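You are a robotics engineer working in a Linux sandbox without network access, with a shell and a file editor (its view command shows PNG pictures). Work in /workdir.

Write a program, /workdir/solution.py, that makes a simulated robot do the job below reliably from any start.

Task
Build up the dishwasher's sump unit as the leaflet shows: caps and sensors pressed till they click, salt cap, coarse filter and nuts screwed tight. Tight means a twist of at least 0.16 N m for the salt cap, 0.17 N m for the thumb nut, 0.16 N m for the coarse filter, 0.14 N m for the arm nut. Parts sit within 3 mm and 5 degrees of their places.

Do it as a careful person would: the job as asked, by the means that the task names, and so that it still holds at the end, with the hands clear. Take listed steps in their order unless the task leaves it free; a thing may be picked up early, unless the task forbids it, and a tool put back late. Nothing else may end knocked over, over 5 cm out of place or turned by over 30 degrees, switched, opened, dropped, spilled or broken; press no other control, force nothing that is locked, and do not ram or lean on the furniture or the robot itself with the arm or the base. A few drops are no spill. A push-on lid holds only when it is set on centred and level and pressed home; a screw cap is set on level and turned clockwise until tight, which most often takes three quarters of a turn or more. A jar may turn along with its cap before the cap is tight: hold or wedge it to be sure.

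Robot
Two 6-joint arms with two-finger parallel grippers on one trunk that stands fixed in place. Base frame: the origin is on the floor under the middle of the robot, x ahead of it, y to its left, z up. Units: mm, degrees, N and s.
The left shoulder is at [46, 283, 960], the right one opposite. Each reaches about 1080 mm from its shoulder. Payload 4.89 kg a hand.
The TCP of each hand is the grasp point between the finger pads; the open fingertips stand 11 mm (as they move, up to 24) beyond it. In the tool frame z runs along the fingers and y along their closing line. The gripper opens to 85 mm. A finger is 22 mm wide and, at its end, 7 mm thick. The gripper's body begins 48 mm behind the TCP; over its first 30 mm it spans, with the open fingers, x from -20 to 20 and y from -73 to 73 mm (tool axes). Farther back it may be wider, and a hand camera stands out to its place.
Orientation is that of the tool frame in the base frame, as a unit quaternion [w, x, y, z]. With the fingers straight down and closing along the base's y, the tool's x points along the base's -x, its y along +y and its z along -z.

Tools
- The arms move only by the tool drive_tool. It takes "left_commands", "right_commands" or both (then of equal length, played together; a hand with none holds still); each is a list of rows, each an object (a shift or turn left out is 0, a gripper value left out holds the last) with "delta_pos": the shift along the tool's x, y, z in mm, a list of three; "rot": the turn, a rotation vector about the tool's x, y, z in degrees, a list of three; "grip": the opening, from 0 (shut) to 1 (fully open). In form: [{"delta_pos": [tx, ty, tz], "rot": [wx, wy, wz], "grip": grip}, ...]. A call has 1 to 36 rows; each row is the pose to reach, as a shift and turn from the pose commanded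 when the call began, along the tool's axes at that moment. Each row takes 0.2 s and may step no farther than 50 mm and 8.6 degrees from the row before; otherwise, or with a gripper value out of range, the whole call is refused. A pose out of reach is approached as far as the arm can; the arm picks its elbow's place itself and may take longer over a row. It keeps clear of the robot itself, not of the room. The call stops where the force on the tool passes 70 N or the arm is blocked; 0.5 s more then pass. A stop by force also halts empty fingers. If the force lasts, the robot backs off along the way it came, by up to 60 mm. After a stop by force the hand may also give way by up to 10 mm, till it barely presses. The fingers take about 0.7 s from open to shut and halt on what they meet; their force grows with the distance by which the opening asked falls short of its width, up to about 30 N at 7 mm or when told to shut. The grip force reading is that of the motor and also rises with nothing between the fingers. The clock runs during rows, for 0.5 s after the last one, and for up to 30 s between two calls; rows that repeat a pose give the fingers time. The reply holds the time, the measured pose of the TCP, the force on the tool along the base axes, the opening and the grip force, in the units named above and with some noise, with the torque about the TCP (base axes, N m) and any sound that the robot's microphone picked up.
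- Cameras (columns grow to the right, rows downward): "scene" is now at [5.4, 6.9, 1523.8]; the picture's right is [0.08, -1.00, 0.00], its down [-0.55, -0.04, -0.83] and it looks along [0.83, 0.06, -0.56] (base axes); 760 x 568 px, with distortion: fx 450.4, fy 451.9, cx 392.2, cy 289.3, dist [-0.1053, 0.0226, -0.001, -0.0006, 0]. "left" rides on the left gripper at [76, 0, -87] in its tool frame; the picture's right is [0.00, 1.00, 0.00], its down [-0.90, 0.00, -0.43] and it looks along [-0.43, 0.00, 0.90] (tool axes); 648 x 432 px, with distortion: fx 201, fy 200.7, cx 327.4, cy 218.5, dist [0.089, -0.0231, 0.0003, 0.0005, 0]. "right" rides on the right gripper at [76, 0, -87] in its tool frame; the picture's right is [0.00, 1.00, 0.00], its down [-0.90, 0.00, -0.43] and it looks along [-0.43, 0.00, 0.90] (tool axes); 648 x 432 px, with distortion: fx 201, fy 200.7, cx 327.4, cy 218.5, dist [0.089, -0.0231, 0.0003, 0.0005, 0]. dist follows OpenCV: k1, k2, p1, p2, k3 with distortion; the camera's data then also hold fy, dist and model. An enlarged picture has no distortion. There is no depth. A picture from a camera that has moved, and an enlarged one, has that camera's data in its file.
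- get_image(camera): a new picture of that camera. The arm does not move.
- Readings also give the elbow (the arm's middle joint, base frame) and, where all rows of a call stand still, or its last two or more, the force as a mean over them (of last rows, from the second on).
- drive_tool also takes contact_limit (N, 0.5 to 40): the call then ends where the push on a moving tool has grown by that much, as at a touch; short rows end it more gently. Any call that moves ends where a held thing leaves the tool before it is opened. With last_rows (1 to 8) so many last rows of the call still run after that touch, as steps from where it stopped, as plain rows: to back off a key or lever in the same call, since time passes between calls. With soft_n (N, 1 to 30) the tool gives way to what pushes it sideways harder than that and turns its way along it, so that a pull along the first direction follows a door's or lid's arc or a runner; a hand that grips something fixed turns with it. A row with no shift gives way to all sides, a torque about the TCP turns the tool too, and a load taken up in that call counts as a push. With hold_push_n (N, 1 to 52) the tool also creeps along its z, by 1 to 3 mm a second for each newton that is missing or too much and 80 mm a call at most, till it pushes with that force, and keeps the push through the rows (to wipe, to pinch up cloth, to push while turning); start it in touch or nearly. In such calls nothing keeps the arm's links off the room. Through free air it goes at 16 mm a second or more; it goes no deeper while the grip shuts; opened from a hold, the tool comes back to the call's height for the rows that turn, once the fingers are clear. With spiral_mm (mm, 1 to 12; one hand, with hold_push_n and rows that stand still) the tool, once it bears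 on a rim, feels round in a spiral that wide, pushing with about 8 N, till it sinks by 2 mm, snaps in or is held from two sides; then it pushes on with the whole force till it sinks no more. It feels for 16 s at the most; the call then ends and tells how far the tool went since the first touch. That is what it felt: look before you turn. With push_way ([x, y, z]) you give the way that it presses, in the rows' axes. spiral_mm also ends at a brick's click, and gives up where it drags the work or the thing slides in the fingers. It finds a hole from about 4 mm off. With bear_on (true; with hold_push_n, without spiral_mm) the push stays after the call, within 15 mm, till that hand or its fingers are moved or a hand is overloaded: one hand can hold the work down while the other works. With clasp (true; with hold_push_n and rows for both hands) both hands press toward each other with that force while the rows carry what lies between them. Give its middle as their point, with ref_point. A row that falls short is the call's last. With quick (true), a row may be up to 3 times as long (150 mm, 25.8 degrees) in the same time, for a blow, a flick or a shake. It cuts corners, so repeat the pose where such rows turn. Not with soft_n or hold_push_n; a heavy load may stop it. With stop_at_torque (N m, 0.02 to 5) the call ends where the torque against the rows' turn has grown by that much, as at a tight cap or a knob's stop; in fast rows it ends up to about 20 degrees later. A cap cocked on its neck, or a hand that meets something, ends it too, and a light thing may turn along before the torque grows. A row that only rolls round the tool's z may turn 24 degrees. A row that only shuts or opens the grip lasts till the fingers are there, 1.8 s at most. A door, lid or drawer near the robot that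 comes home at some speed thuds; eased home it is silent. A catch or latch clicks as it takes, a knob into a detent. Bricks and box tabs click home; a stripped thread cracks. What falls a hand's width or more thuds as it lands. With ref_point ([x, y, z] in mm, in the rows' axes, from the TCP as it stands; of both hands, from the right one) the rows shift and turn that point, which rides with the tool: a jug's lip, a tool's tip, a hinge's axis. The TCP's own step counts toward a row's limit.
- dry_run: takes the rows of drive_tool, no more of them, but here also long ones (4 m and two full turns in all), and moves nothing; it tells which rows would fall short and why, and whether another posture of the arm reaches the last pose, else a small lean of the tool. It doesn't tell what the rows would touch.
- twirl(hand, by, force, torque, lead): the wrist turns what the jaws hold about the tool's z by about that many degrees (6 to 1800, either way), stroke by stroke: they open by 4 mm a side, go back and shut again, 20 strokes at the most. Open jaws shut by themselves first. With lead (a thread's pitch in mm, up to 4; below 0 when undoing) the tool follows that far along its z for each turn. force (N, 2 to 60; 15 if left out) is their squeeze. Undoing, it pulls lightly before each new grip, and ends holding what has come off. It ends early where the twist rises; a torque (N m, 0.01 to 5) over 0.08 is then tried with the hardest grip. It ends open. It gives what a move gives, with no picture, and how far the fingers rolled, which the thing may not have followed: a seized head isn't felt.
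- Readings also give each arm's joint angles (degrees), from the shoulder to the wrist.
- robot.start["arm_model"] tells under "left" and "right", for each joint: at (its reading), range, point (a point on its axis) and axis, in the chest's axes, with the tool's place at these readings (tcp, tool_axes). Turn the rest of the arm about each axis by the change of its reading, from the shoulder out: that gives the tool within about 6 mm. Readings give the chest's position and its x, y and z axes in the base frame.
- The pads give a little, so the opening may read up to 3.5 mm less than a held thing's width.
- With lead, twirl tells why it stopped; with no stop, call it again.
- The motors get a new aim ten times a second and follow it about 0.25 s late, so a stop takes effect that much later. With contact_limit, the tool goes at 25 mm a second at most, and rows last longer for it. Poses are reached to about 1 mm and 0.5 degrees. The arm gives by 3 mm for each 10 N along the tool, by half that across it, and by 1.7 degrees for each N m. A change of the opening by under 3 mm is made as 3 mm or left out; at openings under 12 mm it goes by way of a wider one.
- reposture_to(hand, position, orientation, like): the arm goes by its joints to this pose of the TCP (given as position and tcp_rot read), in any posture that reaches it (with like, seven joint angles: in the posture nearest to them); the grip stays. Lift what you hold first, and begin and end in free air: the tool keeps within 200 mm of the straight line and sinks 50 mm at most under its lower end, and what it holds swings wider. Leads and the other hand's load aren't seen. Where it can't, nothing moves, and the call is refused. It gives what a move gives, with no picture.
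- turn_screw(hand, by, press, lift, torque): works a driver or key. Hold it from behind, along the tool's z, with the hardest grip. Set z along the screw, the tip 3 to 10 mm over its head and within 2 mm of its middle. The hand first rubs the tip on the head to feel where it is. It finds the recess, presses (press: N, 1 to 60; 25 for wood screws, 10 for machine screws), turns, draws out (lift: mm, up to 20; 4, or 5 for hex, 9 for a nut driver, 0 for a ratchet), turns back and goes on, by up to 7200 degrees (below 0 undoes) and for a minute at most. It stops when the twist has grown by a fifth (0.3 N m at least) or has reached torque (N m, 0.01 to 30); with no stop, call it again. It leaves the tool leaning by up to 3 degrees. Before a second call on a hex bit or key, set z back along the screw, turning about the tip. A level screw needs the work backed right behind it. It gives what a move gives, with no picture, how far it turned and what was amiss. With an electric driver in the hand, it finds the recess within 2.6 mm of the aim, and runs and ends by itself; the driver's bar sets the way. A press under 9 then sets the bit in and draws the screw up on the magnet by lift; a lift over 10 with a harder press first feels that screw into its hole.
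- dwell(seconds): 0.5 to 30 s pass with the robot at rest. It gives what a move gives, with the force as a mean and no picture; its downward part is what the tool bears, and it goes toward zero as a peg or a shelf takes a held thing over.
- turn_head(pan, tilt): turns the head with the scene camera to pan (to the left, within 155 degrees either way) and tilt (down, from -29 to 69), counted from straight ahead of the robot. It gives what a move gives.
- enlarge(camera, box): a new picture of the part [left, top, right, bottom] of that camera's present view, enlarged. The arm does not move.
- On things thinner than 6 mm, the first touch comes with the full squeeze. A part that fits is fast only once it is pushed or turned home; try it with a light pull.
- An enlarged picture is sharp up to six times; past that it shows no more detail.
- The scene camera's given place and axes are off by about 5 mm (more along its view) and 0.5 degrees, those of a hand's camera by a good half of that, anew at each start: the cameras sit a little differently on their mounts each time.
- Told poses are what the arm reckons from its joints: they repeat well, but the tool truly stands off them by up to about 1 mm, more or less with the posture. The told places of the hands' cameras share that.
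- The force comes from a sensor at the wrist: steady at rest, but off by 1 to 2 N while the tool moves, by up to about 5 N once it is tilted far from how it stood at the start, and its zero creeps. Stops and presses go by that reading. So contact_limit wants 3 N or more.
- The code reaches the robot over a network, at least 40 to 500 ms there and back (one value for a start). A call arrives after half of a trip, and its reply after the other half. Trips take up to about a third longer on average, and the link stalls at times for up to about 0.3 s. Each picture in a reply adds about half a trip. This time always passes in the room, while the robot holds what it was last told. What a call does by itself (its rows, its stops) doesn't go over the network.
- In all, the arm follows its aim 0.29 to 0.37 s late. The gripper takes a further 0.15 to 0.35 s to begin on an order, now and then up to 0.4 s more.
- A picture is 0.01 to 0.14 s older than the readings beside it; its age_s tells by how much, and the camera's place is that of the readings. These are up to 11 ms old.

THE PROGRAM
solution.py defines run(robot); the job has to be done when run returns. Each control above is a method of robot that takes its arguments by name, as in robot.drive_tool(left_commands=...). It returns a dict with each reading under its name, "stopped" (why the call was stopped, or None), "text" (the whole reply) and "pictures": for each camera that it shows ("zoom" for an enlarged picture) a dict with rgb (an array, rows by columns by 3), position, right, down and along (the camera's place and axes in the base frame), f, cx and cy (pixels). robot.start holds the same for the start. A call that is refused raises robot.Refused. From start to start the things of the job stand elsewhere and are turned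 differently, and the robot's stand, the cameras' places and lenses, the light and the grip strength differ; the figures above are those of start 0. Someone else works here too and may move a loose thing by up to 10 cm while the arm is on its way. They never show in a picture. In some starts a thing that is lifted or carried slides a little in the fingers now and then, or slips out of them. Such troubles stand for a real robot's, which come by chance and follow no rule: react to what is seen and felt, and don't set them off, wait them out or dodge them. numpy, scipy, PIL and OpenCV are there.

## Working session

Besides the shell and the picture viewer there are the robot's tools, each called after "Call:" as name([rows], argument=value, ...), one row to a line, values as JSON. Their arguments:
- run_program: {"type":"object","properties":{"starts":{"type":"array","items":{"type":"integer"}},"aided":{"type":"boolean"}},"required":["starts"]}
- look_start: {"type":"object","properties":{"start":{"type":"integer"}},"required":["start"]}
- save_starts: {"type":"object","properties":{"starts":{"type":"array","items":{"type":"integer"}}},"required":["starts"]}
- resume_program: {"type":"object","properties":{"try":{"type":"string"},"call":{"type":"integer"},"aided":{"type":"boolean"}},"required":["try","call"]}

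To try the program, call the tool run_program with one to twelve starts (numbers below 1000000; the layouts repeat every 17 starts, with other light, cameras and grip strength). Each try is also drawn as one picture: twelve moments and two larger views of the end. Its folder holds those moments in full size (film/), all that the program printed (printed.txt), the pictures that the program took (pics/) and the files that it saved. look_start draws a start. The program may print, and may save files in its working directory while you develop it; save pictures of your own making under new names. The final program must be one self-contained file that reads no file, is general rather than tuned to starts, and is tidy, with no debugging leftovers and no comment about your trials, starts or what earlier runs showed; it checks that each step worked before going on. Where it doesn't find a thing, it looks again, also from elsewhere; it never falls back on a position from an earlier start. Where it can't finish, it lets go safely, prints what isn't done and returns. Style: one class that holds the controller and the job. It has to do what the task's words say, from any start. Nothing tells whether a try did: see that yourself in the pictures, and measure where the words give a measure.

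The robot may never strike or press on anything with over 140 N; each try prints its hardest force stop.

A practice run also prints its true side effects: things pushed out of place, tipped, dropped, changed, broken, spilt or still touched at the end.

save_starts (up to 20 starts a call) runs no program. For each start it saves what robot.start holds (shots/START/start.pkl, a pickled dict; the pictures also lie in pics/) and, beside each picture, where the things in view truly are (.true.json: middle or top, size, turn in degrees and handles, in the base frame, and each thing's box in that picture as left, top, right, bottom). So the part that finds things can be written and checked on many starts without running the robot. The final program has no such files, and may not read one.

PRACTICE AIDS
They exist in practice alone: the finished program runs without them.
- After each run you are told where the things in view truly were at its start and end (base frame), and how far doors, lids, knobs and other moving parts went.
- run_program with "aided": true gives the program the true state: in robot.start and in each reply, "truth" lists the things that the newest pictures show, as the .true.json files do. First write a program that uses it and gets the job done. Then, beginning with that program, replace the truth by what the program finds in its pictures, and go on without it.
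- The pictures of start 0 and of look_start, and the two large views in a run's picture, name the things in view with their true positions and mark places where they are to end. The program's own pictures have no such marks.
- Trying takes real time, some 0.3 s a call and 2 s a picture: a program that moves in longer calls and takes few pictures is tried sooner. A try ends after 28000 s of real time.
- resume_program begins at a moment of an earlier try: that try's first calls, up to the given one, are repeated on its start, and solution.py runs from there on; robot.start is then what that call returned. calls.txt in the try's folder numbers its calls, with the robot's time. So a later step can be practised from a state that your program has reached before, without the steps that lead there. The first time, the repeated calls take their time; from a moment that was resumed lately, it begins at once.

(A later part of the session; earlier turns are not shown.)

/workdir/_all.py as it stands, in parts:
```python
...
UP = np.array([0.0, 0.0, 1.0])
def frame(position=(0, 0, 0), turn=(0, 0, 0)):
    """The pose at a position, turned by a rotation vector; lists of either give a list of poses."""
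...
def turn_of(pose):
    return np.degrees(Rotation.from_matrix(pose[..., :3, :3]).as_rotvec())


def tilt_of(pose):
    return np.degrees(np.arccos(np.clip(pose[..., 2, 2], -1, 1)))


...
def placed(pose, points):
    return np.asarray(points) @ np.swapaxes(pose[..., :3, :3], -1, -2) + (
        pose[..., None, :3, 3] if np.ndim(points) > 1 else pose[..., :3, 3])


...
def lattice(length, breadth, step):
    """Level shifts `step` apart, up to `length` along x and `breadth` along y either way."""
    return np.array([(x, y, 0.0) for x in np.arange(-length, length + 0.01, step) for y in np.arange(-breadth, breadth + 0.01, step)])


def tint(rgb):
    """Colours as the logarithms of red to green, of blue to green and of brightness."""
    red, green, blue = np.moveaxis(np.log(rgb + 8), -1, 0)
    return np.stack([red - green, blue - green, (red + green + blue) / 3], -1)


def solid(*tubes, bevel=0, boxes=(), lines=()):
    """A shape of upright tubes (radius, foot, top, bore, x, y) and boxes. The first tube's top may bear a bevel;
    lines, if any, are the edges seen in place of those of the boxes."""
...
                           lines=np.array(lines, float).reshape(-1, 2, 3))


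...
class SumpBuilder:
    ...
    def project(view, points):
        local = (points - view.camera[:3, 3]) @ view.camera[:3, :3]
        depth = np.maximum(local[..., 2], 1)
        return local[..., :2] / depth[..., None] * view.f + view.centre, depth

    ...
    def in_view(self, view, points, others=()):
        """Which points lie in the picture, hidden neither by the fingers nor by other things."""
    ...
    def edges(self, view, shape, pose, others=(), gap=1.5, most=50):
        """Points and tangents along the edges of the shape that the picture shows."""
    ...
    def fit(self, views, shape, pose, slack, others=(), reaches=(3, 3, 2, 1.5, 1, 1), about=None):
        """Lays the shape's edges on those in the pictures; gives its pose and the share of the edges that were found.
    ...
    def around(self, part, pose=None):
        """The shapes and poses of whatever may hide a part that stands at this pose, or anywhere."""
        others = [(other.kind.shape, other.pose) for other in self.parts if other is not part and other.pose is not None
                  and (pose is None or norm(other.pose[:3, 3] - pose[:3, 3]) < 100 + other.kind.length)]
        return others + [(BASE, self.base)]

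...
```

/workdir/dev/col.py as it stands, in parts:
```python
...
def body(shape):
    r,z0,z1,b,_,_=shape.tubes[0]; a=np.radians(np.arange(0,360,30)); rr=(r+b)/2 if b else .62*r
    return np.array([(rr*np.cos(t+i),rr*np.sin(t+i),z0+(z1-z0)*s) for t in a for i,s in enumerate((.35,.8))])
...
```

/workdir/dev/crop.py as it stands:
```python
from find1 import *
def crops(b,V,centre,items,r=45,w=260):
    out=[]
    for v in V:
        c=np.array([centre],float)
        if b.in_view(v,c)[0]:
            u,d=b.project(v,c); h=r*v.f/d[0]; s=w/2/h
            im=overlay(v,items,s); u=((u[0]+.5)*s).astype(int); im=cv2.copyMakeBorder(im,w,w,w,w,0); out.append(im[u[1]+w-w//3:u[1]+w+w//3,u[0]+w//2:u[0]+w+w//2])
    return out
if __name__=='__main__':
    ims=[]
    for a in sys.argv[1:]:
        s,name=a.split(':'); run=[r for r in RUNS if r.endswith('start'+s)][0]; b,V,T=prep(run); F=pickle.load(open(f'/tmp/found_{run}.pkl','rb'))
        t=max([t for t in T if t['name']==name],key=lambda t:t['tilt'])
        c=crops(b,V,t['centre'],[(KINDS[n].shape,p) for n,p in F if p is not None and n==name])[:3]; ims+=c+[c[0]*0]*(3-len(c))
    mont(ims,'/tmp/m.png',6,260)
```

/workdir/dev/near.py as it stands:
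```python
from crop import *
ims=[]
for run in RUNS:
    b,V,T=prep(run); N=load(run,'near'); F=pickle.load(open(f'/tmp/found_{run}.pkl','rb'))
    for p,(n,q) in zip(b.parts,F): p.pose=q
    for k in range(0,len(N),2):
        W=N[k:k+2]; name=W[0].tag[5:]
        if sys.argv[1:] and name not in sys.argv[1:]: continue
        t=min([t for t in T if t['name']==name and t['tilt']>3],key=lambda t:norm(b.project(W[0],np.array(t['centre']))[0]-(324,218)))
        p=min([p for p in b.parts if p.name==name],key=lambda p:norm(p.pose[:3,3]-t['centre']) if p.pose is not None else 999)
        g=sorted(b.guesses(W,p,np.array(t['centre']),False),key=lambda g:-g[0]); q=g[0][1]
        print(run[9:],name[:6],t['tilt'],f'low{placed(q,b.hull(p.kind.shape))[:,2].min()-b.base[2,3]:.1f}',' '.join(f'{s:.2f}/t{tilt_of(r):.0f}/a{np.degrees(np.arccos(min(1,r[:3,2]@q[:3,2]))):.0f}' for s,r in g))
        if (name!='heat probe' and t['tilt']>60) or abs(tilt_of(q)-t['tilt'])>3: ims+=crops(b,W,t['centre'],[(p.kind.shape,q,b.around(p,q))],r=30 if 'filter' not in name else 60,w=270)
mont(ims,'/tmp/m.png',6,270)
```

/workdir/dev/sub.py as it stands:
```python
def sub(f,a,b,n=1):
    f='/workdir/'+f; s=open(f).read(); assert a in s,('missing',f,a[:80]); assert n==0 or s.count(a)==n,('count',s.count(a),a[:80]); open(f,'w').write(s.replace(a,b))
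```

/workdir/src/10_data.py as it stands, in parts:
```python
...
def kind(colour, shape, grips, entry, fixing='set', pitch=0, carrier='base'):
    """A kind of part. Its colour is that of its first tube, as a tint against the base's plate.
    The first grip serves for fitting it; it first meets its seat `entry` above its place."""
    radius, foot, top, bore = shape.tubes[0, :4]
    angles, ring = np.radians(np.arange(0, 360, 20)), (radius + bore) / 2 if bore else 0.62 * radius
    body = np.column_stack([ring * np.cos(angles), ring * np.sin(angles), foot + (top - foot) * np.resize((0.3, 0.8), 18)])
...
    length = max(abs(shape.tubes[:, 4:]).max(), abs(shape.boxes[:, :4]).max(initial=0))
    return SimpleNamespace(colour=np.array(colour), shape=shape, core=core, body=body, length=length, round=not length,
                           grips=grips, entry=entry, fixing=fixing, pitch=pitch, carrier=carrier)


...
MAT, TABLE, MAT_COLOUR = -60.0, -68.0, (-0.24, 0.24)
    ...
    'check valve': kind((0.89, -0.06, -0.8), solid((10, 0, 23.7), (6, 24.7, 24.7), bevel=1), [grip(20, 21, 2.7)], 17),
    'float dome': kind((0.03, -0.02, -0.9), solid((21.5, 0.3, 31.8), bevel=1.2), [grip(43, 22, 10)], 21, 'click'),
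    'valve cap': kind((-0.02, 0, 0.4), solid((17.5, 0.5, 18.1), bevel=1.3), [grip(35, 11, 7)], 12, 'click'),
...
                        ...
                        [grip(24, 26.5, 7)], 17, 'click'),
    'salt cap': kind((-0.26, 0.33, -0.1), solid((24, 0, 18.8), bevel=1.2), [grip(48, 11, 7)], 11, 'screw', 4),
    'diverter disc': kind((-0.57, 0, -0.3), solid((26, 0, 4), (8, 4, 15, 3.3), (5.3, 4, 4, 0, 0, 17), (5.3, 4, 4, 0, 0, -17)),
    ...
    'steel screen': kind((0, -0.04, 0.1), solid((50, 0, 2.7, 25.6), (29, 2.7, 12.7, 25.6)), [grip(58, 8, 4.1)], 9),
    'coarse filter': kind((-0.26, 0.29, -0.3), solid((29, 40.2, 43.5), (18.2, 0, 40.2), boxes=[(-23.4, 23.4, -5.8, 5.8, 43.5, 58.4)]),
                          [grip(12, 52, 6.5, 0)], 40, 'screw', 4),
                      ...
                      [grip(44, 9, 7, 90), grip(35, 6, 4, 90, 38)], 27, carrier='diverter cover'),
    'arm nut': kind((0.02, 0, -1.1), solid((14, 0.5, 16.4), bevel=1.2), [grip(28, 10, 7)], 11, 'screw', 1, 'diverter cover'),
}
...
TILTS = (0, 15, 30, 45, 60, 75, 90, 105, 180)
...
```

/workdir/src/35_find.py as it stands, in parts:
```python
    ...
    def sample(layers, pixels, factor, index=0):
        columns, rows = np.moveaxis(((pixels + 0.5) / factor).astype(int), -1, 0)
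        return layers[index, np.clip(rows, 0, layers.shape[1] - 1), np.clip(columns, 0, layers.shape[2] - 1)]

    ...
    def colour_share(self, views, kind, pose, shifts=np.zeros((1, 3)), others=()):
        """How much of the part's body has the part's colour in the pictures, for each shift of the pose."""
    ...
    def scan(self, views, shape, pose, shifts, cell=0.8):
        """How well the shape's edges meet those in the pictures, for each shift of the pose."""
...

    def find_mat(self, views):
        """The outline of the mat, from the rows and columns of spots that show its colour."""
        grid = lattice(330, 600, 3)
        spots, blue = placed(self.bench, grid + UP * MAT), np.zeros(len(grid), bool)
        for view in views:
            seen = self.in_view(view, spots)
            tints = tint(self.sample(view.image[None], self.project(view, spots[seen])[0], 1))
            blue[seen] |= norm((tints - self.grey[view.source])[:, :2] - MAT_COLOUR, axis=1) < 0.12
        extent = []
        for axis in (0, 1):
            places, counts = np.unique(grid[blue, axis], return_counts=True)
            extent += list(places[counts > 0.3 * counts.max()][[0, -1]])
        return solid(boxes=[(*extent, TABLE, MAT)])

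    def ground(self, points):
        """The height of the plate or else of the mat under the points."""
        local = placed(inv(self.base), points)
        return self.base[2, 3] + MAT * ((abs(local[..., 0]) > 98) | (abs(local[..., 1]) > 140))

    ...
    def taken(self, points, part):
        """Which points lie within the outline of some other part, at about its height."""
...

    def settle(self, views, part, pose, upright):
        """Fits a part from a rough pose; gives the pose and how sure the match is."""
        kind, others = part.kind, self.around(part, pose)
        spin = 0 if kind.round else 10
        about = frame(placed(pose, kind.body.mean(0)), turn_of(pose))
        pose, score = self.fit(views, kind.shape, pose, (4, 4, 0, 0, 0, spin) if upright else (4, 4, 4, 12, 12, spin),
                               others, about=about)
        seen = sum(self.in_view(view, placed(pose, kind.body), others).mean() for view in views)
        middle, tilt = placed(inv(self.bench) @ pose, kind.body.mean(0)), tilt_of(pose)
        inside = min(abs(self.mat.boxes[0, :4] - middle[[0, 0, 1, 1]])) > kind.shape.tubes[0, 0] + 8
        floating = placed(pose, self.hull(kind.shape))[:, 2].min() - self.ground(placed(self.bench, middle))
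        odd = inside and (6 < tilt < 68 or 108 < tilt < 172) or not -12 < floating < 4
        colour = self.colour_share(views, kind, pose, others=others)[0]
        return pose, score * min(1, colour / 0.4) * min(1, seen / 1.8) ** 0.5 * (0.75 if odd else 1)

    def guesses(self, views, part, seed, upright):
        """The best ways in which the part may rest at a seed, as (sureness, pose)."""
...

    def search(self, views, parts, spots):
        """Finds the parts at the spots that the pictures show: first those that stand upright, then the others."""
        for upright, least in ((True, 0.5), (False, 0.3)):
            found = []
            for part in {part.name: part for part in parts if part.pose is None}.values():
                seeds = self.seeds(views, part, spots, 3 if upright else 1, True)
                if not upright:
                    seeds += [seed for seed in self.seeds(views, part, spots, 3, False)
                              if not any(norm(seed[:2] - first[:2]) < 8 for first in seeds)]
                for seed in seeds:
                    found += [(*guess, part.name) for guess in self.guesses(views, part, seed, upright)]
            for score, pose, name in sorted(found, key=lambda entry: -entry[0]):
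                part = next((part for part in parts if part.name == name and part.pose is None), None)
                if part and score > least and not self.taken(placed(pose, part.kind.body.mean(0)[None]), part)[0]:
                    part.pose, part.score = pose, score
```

View /tmp/m.png

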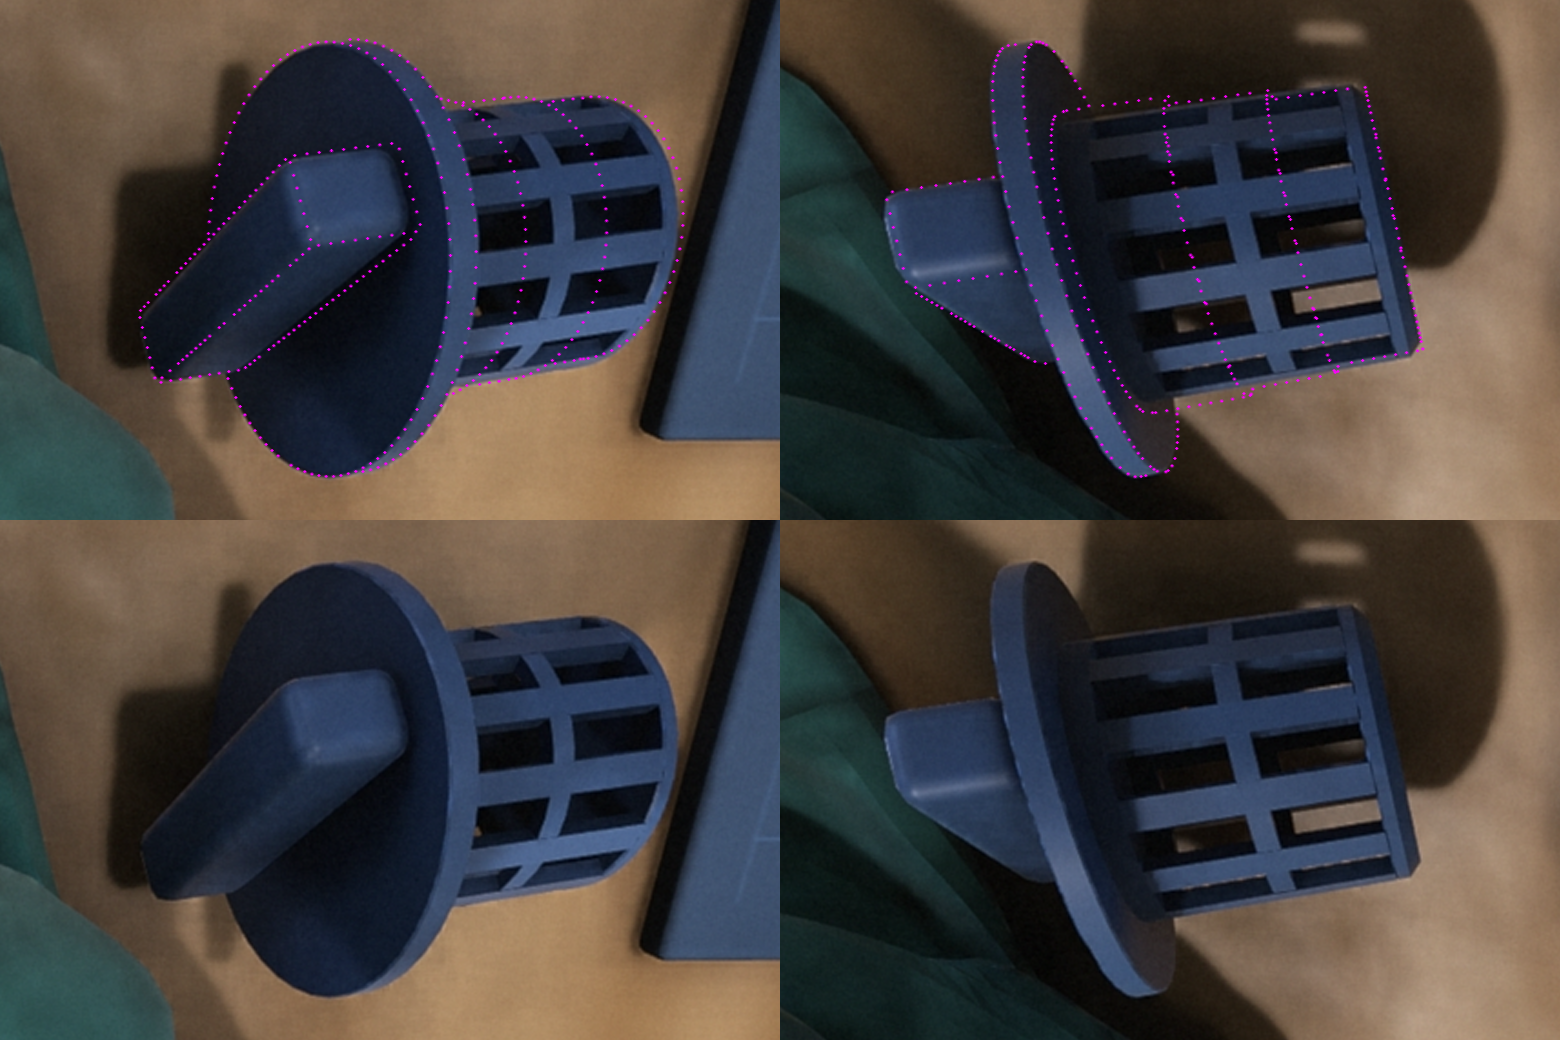

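```bash
cd /workdir && cat > /tmp/e.py <<'EOF'
import sys; sys.path.insert(0,'/workdir/dev')
from sub import sub
sub('src/10_data.py',"solid((29, 40.2, 43.5), (18.2, 0, 40.2), boxes=[(-23.4, 23.4, -5.8, 5.8, 43.5, 58.4)])","solid((29, 40, 43.8), (18.7, 1.2, 40), boxes=[(-23.2, 23.2, -5.8, 5.8, 43.8, 58.3)])")
sub('src/10_data.py',"solid((21.5, 0.3, 31.8), bevel","solid((21.5, 0.3, 31.8), (18, 0.3, 0.3), bevel")
sub('src/10_data.py',"solid((17.5, 0.5, 18.1), bevel","solid((17.5, 0.5, 18.1), (13.5, 0.5, 0.5), bevel")
sub('src/10_data.py',"solid((24, 0, 18.8), bevel","solid((24, 0, 18.8), (19.7, 0, 0), bevel")
sub('src/10_data.py',"solid((14, 0.5, 16.4), bevel","solid((14, 0.5, 16.4), (3.5, 0.5, 0.5), bevel")
sub('src/10_data.py',"    core = solid(","    limbs = [(x, y, z) for _, foot, top, _, x, y in shape.tubes[1:] if top > foot for z in np.linspace(foot, top, 6)[1:-1]]\n    core = solid(")
sub('src/10_data.py',"body=body, length=length, round=not length,\n                           grips","body=body, limbs=np.reshape(limbs, (-1, 3)),\n                           length=length, round=not length, grips")
s=open('/workdir/src/35_find.py').read()
a=s.index('    def settle('); b=s.index('    def search(')
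s=s[:a]+'''    def settle(self, views, part, pose, upright, spin=True):
        """Fits a part from a rough pose, upright on the ground or lying freely, and judges the result."""
        kind, others = part.kind, self.around(part, pose)
        if spin and not kind.round:
            spins = pose @ frame(turn=np.outer(np.arange(0, 180, min(10, 250 / kind.length)), UP))
            pose = max(spins, key=lambda spun: self.scan(views, kind.shape, spun, lattice(1.5, 1.5, 1.5)).max())
        slack = (4, 4, 0, 0, 0) if upright else (4, 4, 4, 12, 12)
        about = frame(placed(pose, kind.body.mean(0)), turn_of(pose))
        pose, share = self.fit(views, kind.shape, pose, slack + (0 if kind.round else 10,), others, about=about)
        trust = min(1, self.colour_share(views, kind, pose, others=others)[0] / 0.4)
        trust *= min(1, sum(self.in_view(view, placed(pose, kind.body), others).mean() for view in views) / 1.8) ** 0.5
        bare = []
        for view in views:
            limbs = placed(pose, kind.limbs)
            bare += list(self.on_mat(view, limbs[self.in_view(view, limbs, others)]))
        if bare and norm(kind.colour[:2] - MAT_COLOUR) > 0.2:
            trust *= 1 - 0.4 * np.mean(bare)
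        middle, tilt = placed(pose, kind.body.mean(0)), tilt_of(pose)
        border = min(abs(self.mat.boxes[0, :4] - placed(inv(self.bench), middle)[[0, 0, 1, 1]]))
        gap = placed(pose, self.hull(kind.shape))[:, 2].min() - self.ground(middle)
        if (border > kind.shape.tubes[0, 0] + 8 and (6 < tilt < 68 or 108 < tilt < 172)) or not -12 < gap < 4:
            trust *= 0.75
        count = sum(len(self.edges(view, kind.shape, pose, others)[0]) for view in views)
        return SimpleNamespace(name=part.name, pose=pose, score=share * trust, weight=(share * trust - 0.25) * count ** 0.5)

    def guess(self, views, part, seed, upright):
        """The likeliest way in which the part rests at a seed."""
        kind, middle, hull, found = part.kind, part.kind.body.mean(0), self.hull(part.kind.core), []
        shifts = lattice(4, 4, 2) if upright else np.vstack([lattice(12, 12, 2) - UP * drop for drop in (0, 4, 8)])
        views = [view for view in views if self.in_view(view, seed[None])[0]]
        for tilt in TILTS[:1] if upright else TILTS:
            for heading in np.linspace(0, 2 * np.pi, max(1, round(24 * np.sin(np.radians(tilt)))), endpoint=False):
                pose = frame(turn=(tilt * np.cos(heading), tilt * np.sin(heading), 0))
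                pose[:2, 3] = (seed - placed(pose, middle))[:2]
                pose[2, 3] = self.ground(seed) - (placed(pose, hull)[:, 2].min() if tilt else 0)
                scores = self.scan(views, kind.core, pose, shifts) * np.sqrt(self.colour_share(views, kind, pose, shifts))
                found.append((scores.max(), frame(shifts[scores.argmax()]) @ pose))
        found.sort(key=lambda entry: -entry[0])
        found = sorted((self.settle(views, part, pose, upright) for _, pose in found[:8]), key=lambda match: -match.weight)
        if upright or found[0].score < 0.2:
            return found[0]
        return max((self.polish(views, part, match) for match in found[:3]), key=lambda match: match.weight)

    def polish(self, views, part, match):
        """Tips a fitted pose a little to each side and fits again, for as long as that gets better."""
        for _ in range(3):
            about, before = match.pose @ frame(part.kind.body.mean(0)), match.score
            tries = [self.settle(views, part, about @ frame(turn=turn) @ inv(about) @ match.pose, False, not any(turn))
                     for turn in ((0, 0, 0), (6, 0, 0), (-6, 0, 0), (0, 6, 0), (0, -6, 0))]
            match = max(tries + [match], key=lambda match: match.weight)
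            if match.score < before + 0.02:
                break
        return match

'''+s[b:]
a=s.index('                for seed in seeds:\n')
s=s[:a]+'''                found += [self.guess(views, part, seed, upright) for seed in seeds]
            for match in sorted(found, key=lambda match: -match.score):
                part = next((part for part in parts if part.name == match.name and part.pose is None), None)
                if part and match.score > least and not self.taken(placed(match.pose, part.kind.body.mean(0)[None]), part)[0]:
                    part.pose, part.score = match.pose, match.score

'''
s=s.replace('''            tints = tint(self.sample(view.image[None], self.project(view, spots[seen])[0], 1))
            blue[seen] |= norm((tints - self.grey[view.source])[:, :2] - MAT_COLOUR, axis=1) < 0.12
''','''            blue[seen] |= self.on_mat(view, spots[seen])
''')
s=s.replace('''    def find_mat(''','''    def on_mat(self, view, points):
        """Which points show the mat's colour."""
        tints = tint(self.sample(view.image[None], self.project(view, points)[0], 1))
        return norm((tints - self.grey[view.source])[:, :2] - MAT_COLOUR, axis=1) < 0.12

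    def find_mat(''')
open('/workdir/src/35_find.py','w').write(s)
s=open('/workdir/dev/near.py').read()
s=s.replace("g=sorted(b.guesses(W,p,np.array(t['centre']),False),key=lambda g:-g[0]); q=g[0][1]","g=b.guess(W,p,np.array(t['centre']),False); q=g.pose; g=[(g.score,q)]")
s=s.replace("for s,r in g))","for s,r in g),end=' | ')")
open('/workdir/dev/near.py','w').write(s)
EOF
python3 /tmp/e.py; cd dev;  export OMP_NUM_THREADS=1 OPENBLAS_NUM_THREADS=1; (python3 near.py > /tmp/f2.txt 2>&1; python3 find1.py 0 9 2 4 > /tmp/f1.txt 2>&1) & python3 find1.py 1 6 10 13 16 5; wait; cat /tmp/f1.txt /tmp/f2.txt
```

```text
1 97s [-189.  102. -411.  408.] 61 **check valve 0.63 e6 t180/0 84 56 t1/0 51 50 49 t1/0 81 64 73 50 t89/90 32 43 t1/0 41 65 t22/22 **spray arm MISSING [arm nut 0.82 [-190.  401.  -55.] t34]
10 89s [-183.  102. -408.  408.] 83 72 75 t21/21 57 35 t88/90 51 **salt cap 0.38 e310 t89/17 77 55 51 **thumb nut MISSING 62 45 53 61 t30/29 77 [arm nut 0.61 [-152.  415.  -54.] t31]
13 50s [-183.  102. -408.  408.] 83 61 73 68 56 50 66 73 t19/19 54 63 62 66 t2/0 56 49 58 81 [arm nut 0.71 [-135.  419.  -56.] t23]
16 34s [-183.  102. -408.  408.] 85 67 88 68 57 52 76 76 59 52 41 t90/90 62 43 51 61 83 [arm nut 0.85 [-160.  364.  -52.] t0]
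5 53s [-183.  102. -408.  408.] 82 67 86 73 t26/27 63 59 77 80 61 66 61 t37/38 48 45 50 79 t26/26 71 [arm nut 0.71 [ 88. 404. -52.] t0]
6 30s [-183.  102. -408.  408.] 81 65 86 73 62 58 83 77 63 65 44 t87/90 62 45 50 67 t25/24 69 [arm nut 0.79 [-115.  405.  -52.] t0]
0 44s [-183.  102. -408.  408.] 83 69 77 65 40 t87/90 55 67 75 60 58 51 t36/37 61 t3/0 45 60 69 t20/19 76 [arm nut 0.65 [-11. 408. -52.] t0]
9 44s [-183.  102. -408.  408.] 77 56 92 64 60 59 65 86 65 68 70 t10/14 60 44 **coarse filter MISSING 77 72 [arm nut 0.78 [-50. 419. -55.] t24]
2 67s [-183.  102. -408.  408.] 77 53 78 57 t1/0 34 t86/90 52 61 78 61 69 67 61 41 49 65 t24/23 74 [arm nut 0.71 [-184.  416.  -55.] t29]
4 54s [-183.  102. -408.  408.] 84 67 86 79 **heat probe 0.42 e3 t82/90 57 **salt cap 0.42 e134 t104/17 78 61 67 58 64 46 53 63 71 [arm nut 0.87 [-160.  365.  -52.] t0]
0 bearin 19 low-68.2 0.89/t19/a0 | 0 heat p 90 low-60.4 0.61/t89/a0 | 0 thumb  37 low-68.1 0.53/t36/a0 | 9 thumb  14 low-67.6 0.79/t13/a0 | 9 coarse 76 low-69.3 0.39/t76/a0 | 1 bearin 22 low-68.0 0.79/t22/a0 | 1 thumb  90 low-69.9 0.62/t89/a0 | 10 bearin 29 low-67.5 0.53/t29/a0 | 10 heat p 90 low-59.3 0.56/t89/a0 | 10 float  21 low-67.3 0.81/t21/a0 | 10 thumb  50 low-67.6 0.67/t50/a0 | 10 salt c 17 low-68.1 0.86/t17/a0 | 13 divert 19 low-68.6 0.87/t19/a0 | 16 thumb  90 low-68.4 0.61/t90/a0 | 2 bearin 23 low-68.1 0.62/t23/a0 | 2 heat p 90 low-60.3 0.73/t89/a0 | 4 heat p 90 low-60.9 0.53/t88/a0 | 4 salt c 17 low-68.1 0.86/t17/a0 | 5 bearin 26 low-68.2 0.90/t26/a0 | 5 thumb  38 low-68.6 0.75/t36/a0 | 5 valve  27 low-67.4 0.85/t26/a0 | 6 bearin 24 low-68.1 0.65/t24/a0 | 6 thumb  90 low-68.2 0.63/t90/a0 | 
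```

```bash
cd /workdir && ls -la src dev runs && cat mk.sh && cat src/00_head.py src/10_data.py
```

```text
dev:
total 144
drwxr-xr-x 2 agent agent 4096 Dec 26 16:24 .
drwxr-xr-x 9 agent agent 4096 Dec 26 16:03 ..
-rw-r--r-- 1 agent agent 2765 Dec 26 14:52 ba.py
-rw-r--r-- 1 agent agent 2757 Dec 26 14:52 cal_cam.pkl
-rw-r--r-- 1 agent agent 2757 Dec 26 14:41 cal_hyb.pkl
-rw-r--r-- 1 agent agent 2757 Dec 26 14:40 cal_tool.pkl
-rw-r--r-- 1 agent agent 1188 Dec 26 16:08 close.pkl
-rw-r--r-- 1 agent agent 1850 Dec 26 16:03 col.py
-rw-r--r-- 1 agent agent  827 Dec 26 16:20 crop.py
-rw-r--r-- 1 agent agent 1608 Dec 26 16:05 data.py
-rw-r--r-- 1 agent agent 4214 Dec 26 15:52 devbase.py
-rw-r--r-- 1 agent agent  877 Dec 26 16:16 diag.py
-rw-r--r-- 1 agent agent 3458 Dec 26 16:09 dims.py
-rw-r--r-- 1 agent agent 4867 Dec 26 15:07 exp1.py
-rw-r--r-- 1 agent agent 6040 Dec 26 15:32 exp2.py
-rw-r--r-- 1 agent agent 1474 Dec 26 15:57 exp3.py
-rw-r--r-- 1 agent agent 1747 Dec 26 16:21 find1.py
-rw-r--r-- 1 agent agent 1029 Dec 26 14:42 fing.py
-rw-r--r-- 1 agent agent  866 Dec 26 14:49 gp.py
-rwxr-xr-x 1 agent agent  375 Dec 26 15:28 lg.sh
-rw-r--r-- 1 agent agent 2938 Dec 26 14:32 lib0.py
-rw-r--r-- 1 agent agent 2280 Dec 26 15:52 mock.py
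-rw-r--r-- 1 agent agent  736 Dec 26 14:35 mont.py
-rw-r--r-- 1 agent agent 1088 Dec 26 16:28 near.py
-rw-r--r-- 1 agent agent 4107 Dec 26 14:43 pm.py
-rw-r--r-- 1 agent agent  187 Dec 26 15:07 sub.py
-rw-r--r-- 1 agent agent  497 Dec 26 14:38 t3.py
-rw-r--r-- 1 agent agent 1075 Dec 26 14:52 t4.py
-rw-r--r-- 1 agent agent  741 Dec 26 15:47 tq.py
-rw-r--r-- 1 agent agent 1597 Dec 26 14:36 tri.py
-rw-r--r-- 1 agent agent 5473 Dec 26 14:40 vis0.py

runs:
total 144
drwxr-xr-x 36 agent agent 4096 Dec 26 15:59 .
drwxr-xr-x  9 agent agent 4096 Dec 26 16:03 ..
drwxr-xr-x  4 agent agent 4096 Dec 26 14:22 002_start0
drwxr-xr-x  3 agent agent 4096 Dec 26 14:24 003_start9
drwxr-xr-x  4 agent agent 4096 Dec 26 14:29 004_start0
drwxr-xr-x  4 agent agent 4096 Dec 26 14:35 006_start0
drwxr-xr-x  4 agent agent 4096 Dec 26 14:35 006_start11
drwxr-xr-x  4 agent agent 4096 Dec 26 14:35 006_start12
drwxr-xr-x  4 agent agent 4096 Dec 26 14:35 006_start9
drwxr-xr-x  4 agent agent 4096 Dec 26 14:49 007_start11
drwxr-xr-x  4 agent agent 4096 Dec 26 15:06 008_start11
drwxr-xr-x  4 agent agent 4096 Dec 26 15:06 008_start28
drwxr-xr-x  4 agent agent 4096 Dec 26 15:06 008_start45
drwxr-xr-x  4 agent agent 4096 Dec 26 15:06 008_start62
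drwxr-xr-x  4 agent agent 4096 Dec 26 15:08 009_start11
drwxr-xr-x  4 agent agent 4096 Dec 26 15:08 009_start28
drwxr-xr-x  4 agent agent 4096 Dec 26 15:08 009_start45
drwxr-xr-x  4 agent agent 4096 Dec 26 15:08 009_start62
drwxr-xr-x  5 agent agent 4096 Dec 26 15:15 010_start11
drwxr-xr-x  5 agent agent 4096 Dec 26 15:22 011_start28
drwxr-xr-x  5 agent agent 4096 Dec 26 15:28 011_start45
drwxr-xr-x  5 agent agent 4096 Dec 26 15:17 011_start62
drwxr-xr-x  5 agent agent 4096 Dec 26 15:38 012_start11
drwxr-xr-x  5 agent agent 4096 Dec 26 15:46 012_start28
drwxr-xr-x  5 agent agent 4096 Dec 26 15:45 012_start45
drwxr-xr-x  5 agent agent 4096 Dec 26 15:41 012_start62
drwxr-xr-x  5 agent agent 4096 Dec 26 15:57 013_start0
drwxr-xr-x  5 agent agent 4096 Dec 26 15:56 013_start9
drwxr-xr-x  5 agent agent 4096 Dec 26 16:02 014_start1
drwxr-xr-x  5 agent agent 4096 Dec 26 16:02 014_start10
drwxr-xr-x  5 agent agent 4096 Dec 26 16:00 014_start13
drwxr-xr-x  5 agent agent 4096 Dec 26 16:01 014_start16
drwxr-xr-x  5 agent agent 4096 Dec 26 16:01 014_start2
drwxr-xr-x  5 agent agent 4096 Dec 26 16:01 014_start4
drwxr-xr-x  5 agent agent 4096 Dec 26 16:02 014_start5
drwxr-xr-x  5 agent agent 4096 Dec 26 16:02 014_start6

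src:
total 76
drwxr-xr-x 2 agent agent  4096 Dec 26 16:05 .
drwxr-xr-x 9 agent agent  4096 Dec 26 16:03 ..
-rw-r--r-- 1 agent agent  2426 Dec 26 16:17 00_head.py
-rw-r--r-- 1 agent agent  5648 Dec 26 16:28 10_data.py
-rw-r--r-- 1 agent agent 12896 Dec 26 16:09 20_arm.py
-rw-r--r-- 1 agent agent 13129 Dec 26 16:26 30_see.py
-rw-r--r-- 1 agent agent 13137 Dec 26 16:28 35_find.py
-rw-r--r-- 1 agent agent  4007 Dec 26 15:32 40_plan.py
-rw-r--r-- 1 agent agent  3333 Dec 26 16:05 50_do.py
#!/bin/bash
cd /workdir
if [ -z "$1" ]; then cat src/[0-9]*.py > solution.py; else cat src/[0-8]*.py dev/devbase.py "$@" > solution.py; fi
python3 -m py_compile solution.py
"""Builds up the dishwasher's sump unit in the order of its leaflet.

Lengths are in mm, angles in degrees, and poses are 4 x 4 matrices. A part's frame stands at the
middle of its foot, the sump base's frame at the middle of its top plate.
"""
from types import SimpleNamespace

import cv2
import numpy as np
from numpy.linalg import inv, norm
from scipy.spatial.transform import Rotation

UP = np.array([0.0, 0.0, 1.0])


def frame(position=(0, 0, 0), turn=(0, 0, 0)):
    """The pose at a position, turned by a rotation vector; lists of either give a list of poses."""
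    position, turn = np.broadcast_arrays(np.array(position, float), np.radians(turn))
    pose = np.tile(np.eye(4), position.shape[:-1] + (1, 1))
    pose[..., :3, 3] = position
    pose[..., :3, :3] = Rotation.from_rotvec(turn.copy()).as_matrix()
    return pose


def turn_of(pose):
    return np.degrees(Rotation.from_matrix(pose[..., :3, :3]).as_rotvec())


def tilt_of(pose):
    return np.degrees(np.arccos(np.clip(pose[..., 2, 2], -1, 1)))


def yaw_of(pose):
    return np.degrees(np.arctan2(pose[1, 0] - pose[0, 1], pose[0, 0] + pose[1, 1]))


def placed(pose, points):
    return np.asarray(points) @ np.swapaxes(pose[..., :3, :3], -1, -2) + (
        pose[..., None, :3, 3] if np.ndim(points) > 1 else pose[..., :3, 3])


def unit(vectors):
    return vectors / (norm(vectors, axis=-1, keepdims=True) + 1e-12)


def lattice(length, breadth, step):
    """Level shifts `step` apart, up to `length` along x and `breadth` along y either way."""
    return np.array([(x, y, 0.0) for x in np.arange(-length, length + 0.01, step) for y in np.arange(-breadth, breadth + 0.01, step)])


def tint(rgb):
    """Colours as the logarithms of red to green, of blue to green and of brightness."""
    red, green, blue = np.moveaxis(np.log(rgb + 8), -1, 0)
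    return np.stack([red - green, blue - green, (red + green + blue) / 3], -1)


def solid(*tubes, bevel=0, boxes=(), lines=()):
    """A shape of upright tubes (radius, foot, top, bore, x, y) and boxes. The first tube's top may bear a bevel;
    lines, if any, are the edges seen in place of those of the boxes."""
    return SimpleNamespace(tubes=np.array([tuple(tube) + (0,) * (6 - len(tube)) for tube in tubes], float).reshape(-1, 6),
                           bevel=bevel, boxes=np.array(boxes, float).reshape(-1, 6),
                           lines=np.array(lines, float).reshape(-1, 2, 3))


def grip(width, height, depth, key=None, aside=0):
    """A way to hold a part: across `width` at a `height`, the fingertips up to `depth` past that point.
    `key` is the bearing that the hand must have where the part isn't round there."""
    return SimpleNamespace(width=width, point=np.array([0.0, aside, height]), depth=depth, key=key)


def kind(colour, shape, grips, entry, fixing='set', pitch=0, carrier='base'):
    """A kind of part. Its colour is that of its first tube, as a tint against the base's plate.
    The first grip serves for fitting it; it first meets its seat `entry` above its place."""
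    radius, foot, top, bore = shape.tubes[0, :4]
    angles, ring = np.radians(np.arange(0, 360, 20)), (radius + bore) / 2 if bore else 0.62 * radius
    body = np.column_stack([ring * np.cos(angles), ring * np.sin(angles), foot + (top - foot) * np.resize((0.3, 0.8), 18)])
    limbs = [(x, y, z) for _, foot, top, _, x, y in shape.tubes[1:] if top > foot for z in np.linspace(foot, top, 6)[1:-1]]
    core = solid(*[tube for tube in shape.tubes if not tube[4:].any()], bevel=shape.bevel)
    length = max(abs(shape.tubes[:, 4:]).max(), abs(shape.boxes[:, :4]).max(initial=0))
    return SimpleNamespace(colour=np.array(colour), shape=shape, core=core, body=body, limbs=np.reshape(limbs, (-1, 3)),
                           length=length, round=not length, grips=grips, entry=entry, fixing=fixing, pitch=pitch, carrier=carrier)


BASE = solid((7.15, 0, 0, 0, -2, 112), (4.12, 0, 0, 0, 60, 112), (25.3, 0, 0, 0, -36, -62),
             (5.37, 0, 0, 0, -4, 42.2), (5.37, 0, 0, 0, 19.65, 28), (5.37, 0, 0, 0, 20.2, 55.7),
             (17.55, 0, 5.85, 14.5, -66, 110), (3, 0, 21, 0, -66, 110), (3, 0, 10, 0, 12, 42),
             (2.9, 0, 29, 0, -38, 42), (2.9, 0, 29, 0, 62, 42),
             (19, 0, 10.85, 15, 62, -35), (13, 0, 3, 10.35, 62, -108), boxes=[(-98, 98, -140, 140, -60, 0)],
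             lines=[[(98 * i, 140 * j, 0), (98 * j, -140 * i, 0)] for i in (1, -1) for j in (1, -1)])
MAT, TABLE, MAT_COLOUR = -60.0, -68.0, (-0.24, 0.24)

WING = [(17, 15), (18, 60), (9.5, 135)]

KINDS = {
    'float': kind((0.03, -0.79, 0), solid((14, 0.4, 19, 3)), [grip(28, 13, 5.5)], 21),
    'check valve': kind((0.89, -0.06, -0.8), solid((10, 0, 23.7), (6, 24.7, 24.7), bevel=1), [grip(20, 21, 2.7)], 17),
    'float dome': kind((0.03, -0.02, -0.9), solid((21.5, 0.3, 31.8), (18, 0.3, 0.3), bevel=1.2), [grip(43, 22, 10)], 21, 'click'),
    'valve cap': kind((-0.02, 0, 0.4), solid((17.5, 0.5, 18.1), (13.5, 0.5, 0.5), bevel=1.3), [grip(35, 11, 7)], 12, 'click'),
    'heat probe': kind((-0.4, -0.43, -0.6), solid((9, 22.3, 39.2), (3.8, 1, 22.3), (5, 40.2, 40.2, 3.3), bevel=1),
                       [grip(18, 32, 7)], 22, 'click'),
    'soil sensor': kind((0.42, -0.74, -0.2), solid((12, 17, 33.8), (7, 0, 17), (5, 34.8, 34.8, 3.3), bevel=1),
                        [grip(24, 26.5, 7)], 17, 'click'),
    'salt cap': kind((-0.26, 0.33, -0.1), solid((24, 0, 18.8), (19.7, 0, 0), bevel=1.2), [grip(48, 11, 7)], 11, 'screw', 4),
    'diverter disc': kind((-0.57, 0, -0.3), solid((26, 0, 4), (8, 4, 15, 3.3), (5.3, 4, 4, 0, 0, 17), (5.3, 4, 4, 0, 0, -17)),
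                          [grip(16, 10.5, 5)], 10),
    'diverter cover': kind((0, -0.02, 0.25), solid((33, 0, 18.8), (14, 18.8, 47), (8, 47, 69.3), (3, 69.3, 82),
                                                   (9, 0, 20, 3.4, 50, 0), (9, 0, 20, 3.4, -50, 0), bevel=1.2),
                           [grip(28, 36, 10)], 29),
    'thumb nut': kind((0.1, -0.65, -0.1), solid((12.3, 5, 14.6, 3.4), (7.5, 0, 5, 3.4), bevel=0.5), [grip(24, 9.5, 6)], 9, 'screw', 1),
    'fine filter': kind((-0.04, 0.04, -0.7), solid((24.6, 0, 50, 21), (25.1, 50, 58.2, 21)), [grip(50, 54, 5)], 50),
    'steel screen': kind((0, -0.04, 0.1), solid((50, 0, 2.7, 25.6), (29, 2.7, 12.7, 25.6)), [grip(58, 8, 4.1)], 9),
    'coarse filter': kind((-0.26, 0.29, -0.3), solid((29, 40, 43.8), (18.7, 1.2, 40), boxes=[(-23.2, 23.2, -5.8, 5.8, 43.8, 58.3)]),
                          [grip(12, 52, 6.5, 0)], 40, 'screw', 4),
    'bearing ring': kind((0.85, -0.08, -0.4), solid((15, 0, 8.1, 9.3)), [grip(30, 4.5, 3)], 35, carrier='diverter cover'),
    'spray arm': kind((-0.03, 0.02, 0.4),
                      solid((22, 0, 16.3, 8.5), boxes=[(-17, 17, -75, 75, 1, 12), (-10, 10, -139, 139, 1, 12)],
                            lines=[[(x * i, y * j, 12.1) for x, y in WING[k:k + 2]] for i in (1, -1) for j in (1, -1) for k in (0, 1)]),
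                      [grip(44, 9, 7, 90), grip(35, 6, 4, 90, 38)], 27, carrier='diverter cover'),
    'arm nut': kind((0.02, 0, -1.1), solid((14, 0.5, 16.4), (3.5, 0.5, 0.5), bevel=1.2), [grip(28, 10, 7)], 11, 'screw', 1, 'diverter cover'),
}

# The leaflet's order, with the place of each part's foot on the base.
STEPS = [
    ('float', -66, 110, 0), ('check valve', 62, -108, -14), ('float dome', -66, 110, 0), ('valve cap', 62, -108, 0),
    ('heat probe', 60, 112, -22), ('soil sensor', -2, 112, -17), ('salt cap', 62, -35, 0),
    ('diverter disc', 12, 42, 0), ('diverter cover', 12, 42, 0), ('thumb nut', 62, 42, 20), ('thumb nut', -38, 42, 20),
    ('fine filter', -36, -62, -50), ('steel screen', -36, -62, 0), ('coarse filter', -36, -62, -27.5),
    ('bearing ring', 12, 42, 47), ('spray arm', 12, 42, 55), ('arm nut', 12, 42, 71),
]

KEYED = ('diverter disc', 'diverter cover', 'spray arm')

SIDES = {'left': 1, 'right': -1}
DOWN = frame(turn=(0, 180, 0))
CAMERA = frame((76, 0, -87), (0, -25.5, 0)) @ frame(turn=(0, 0, 90))
BEARINGS = np.arange(0, 360, 10)
TILTS = (0, 15, 30, 45, 60, 75, 90, 105, 180)
OPEN, STRETCH, ROLL, GLARE = 85.0, 805.0, 168.0, 5.45
```

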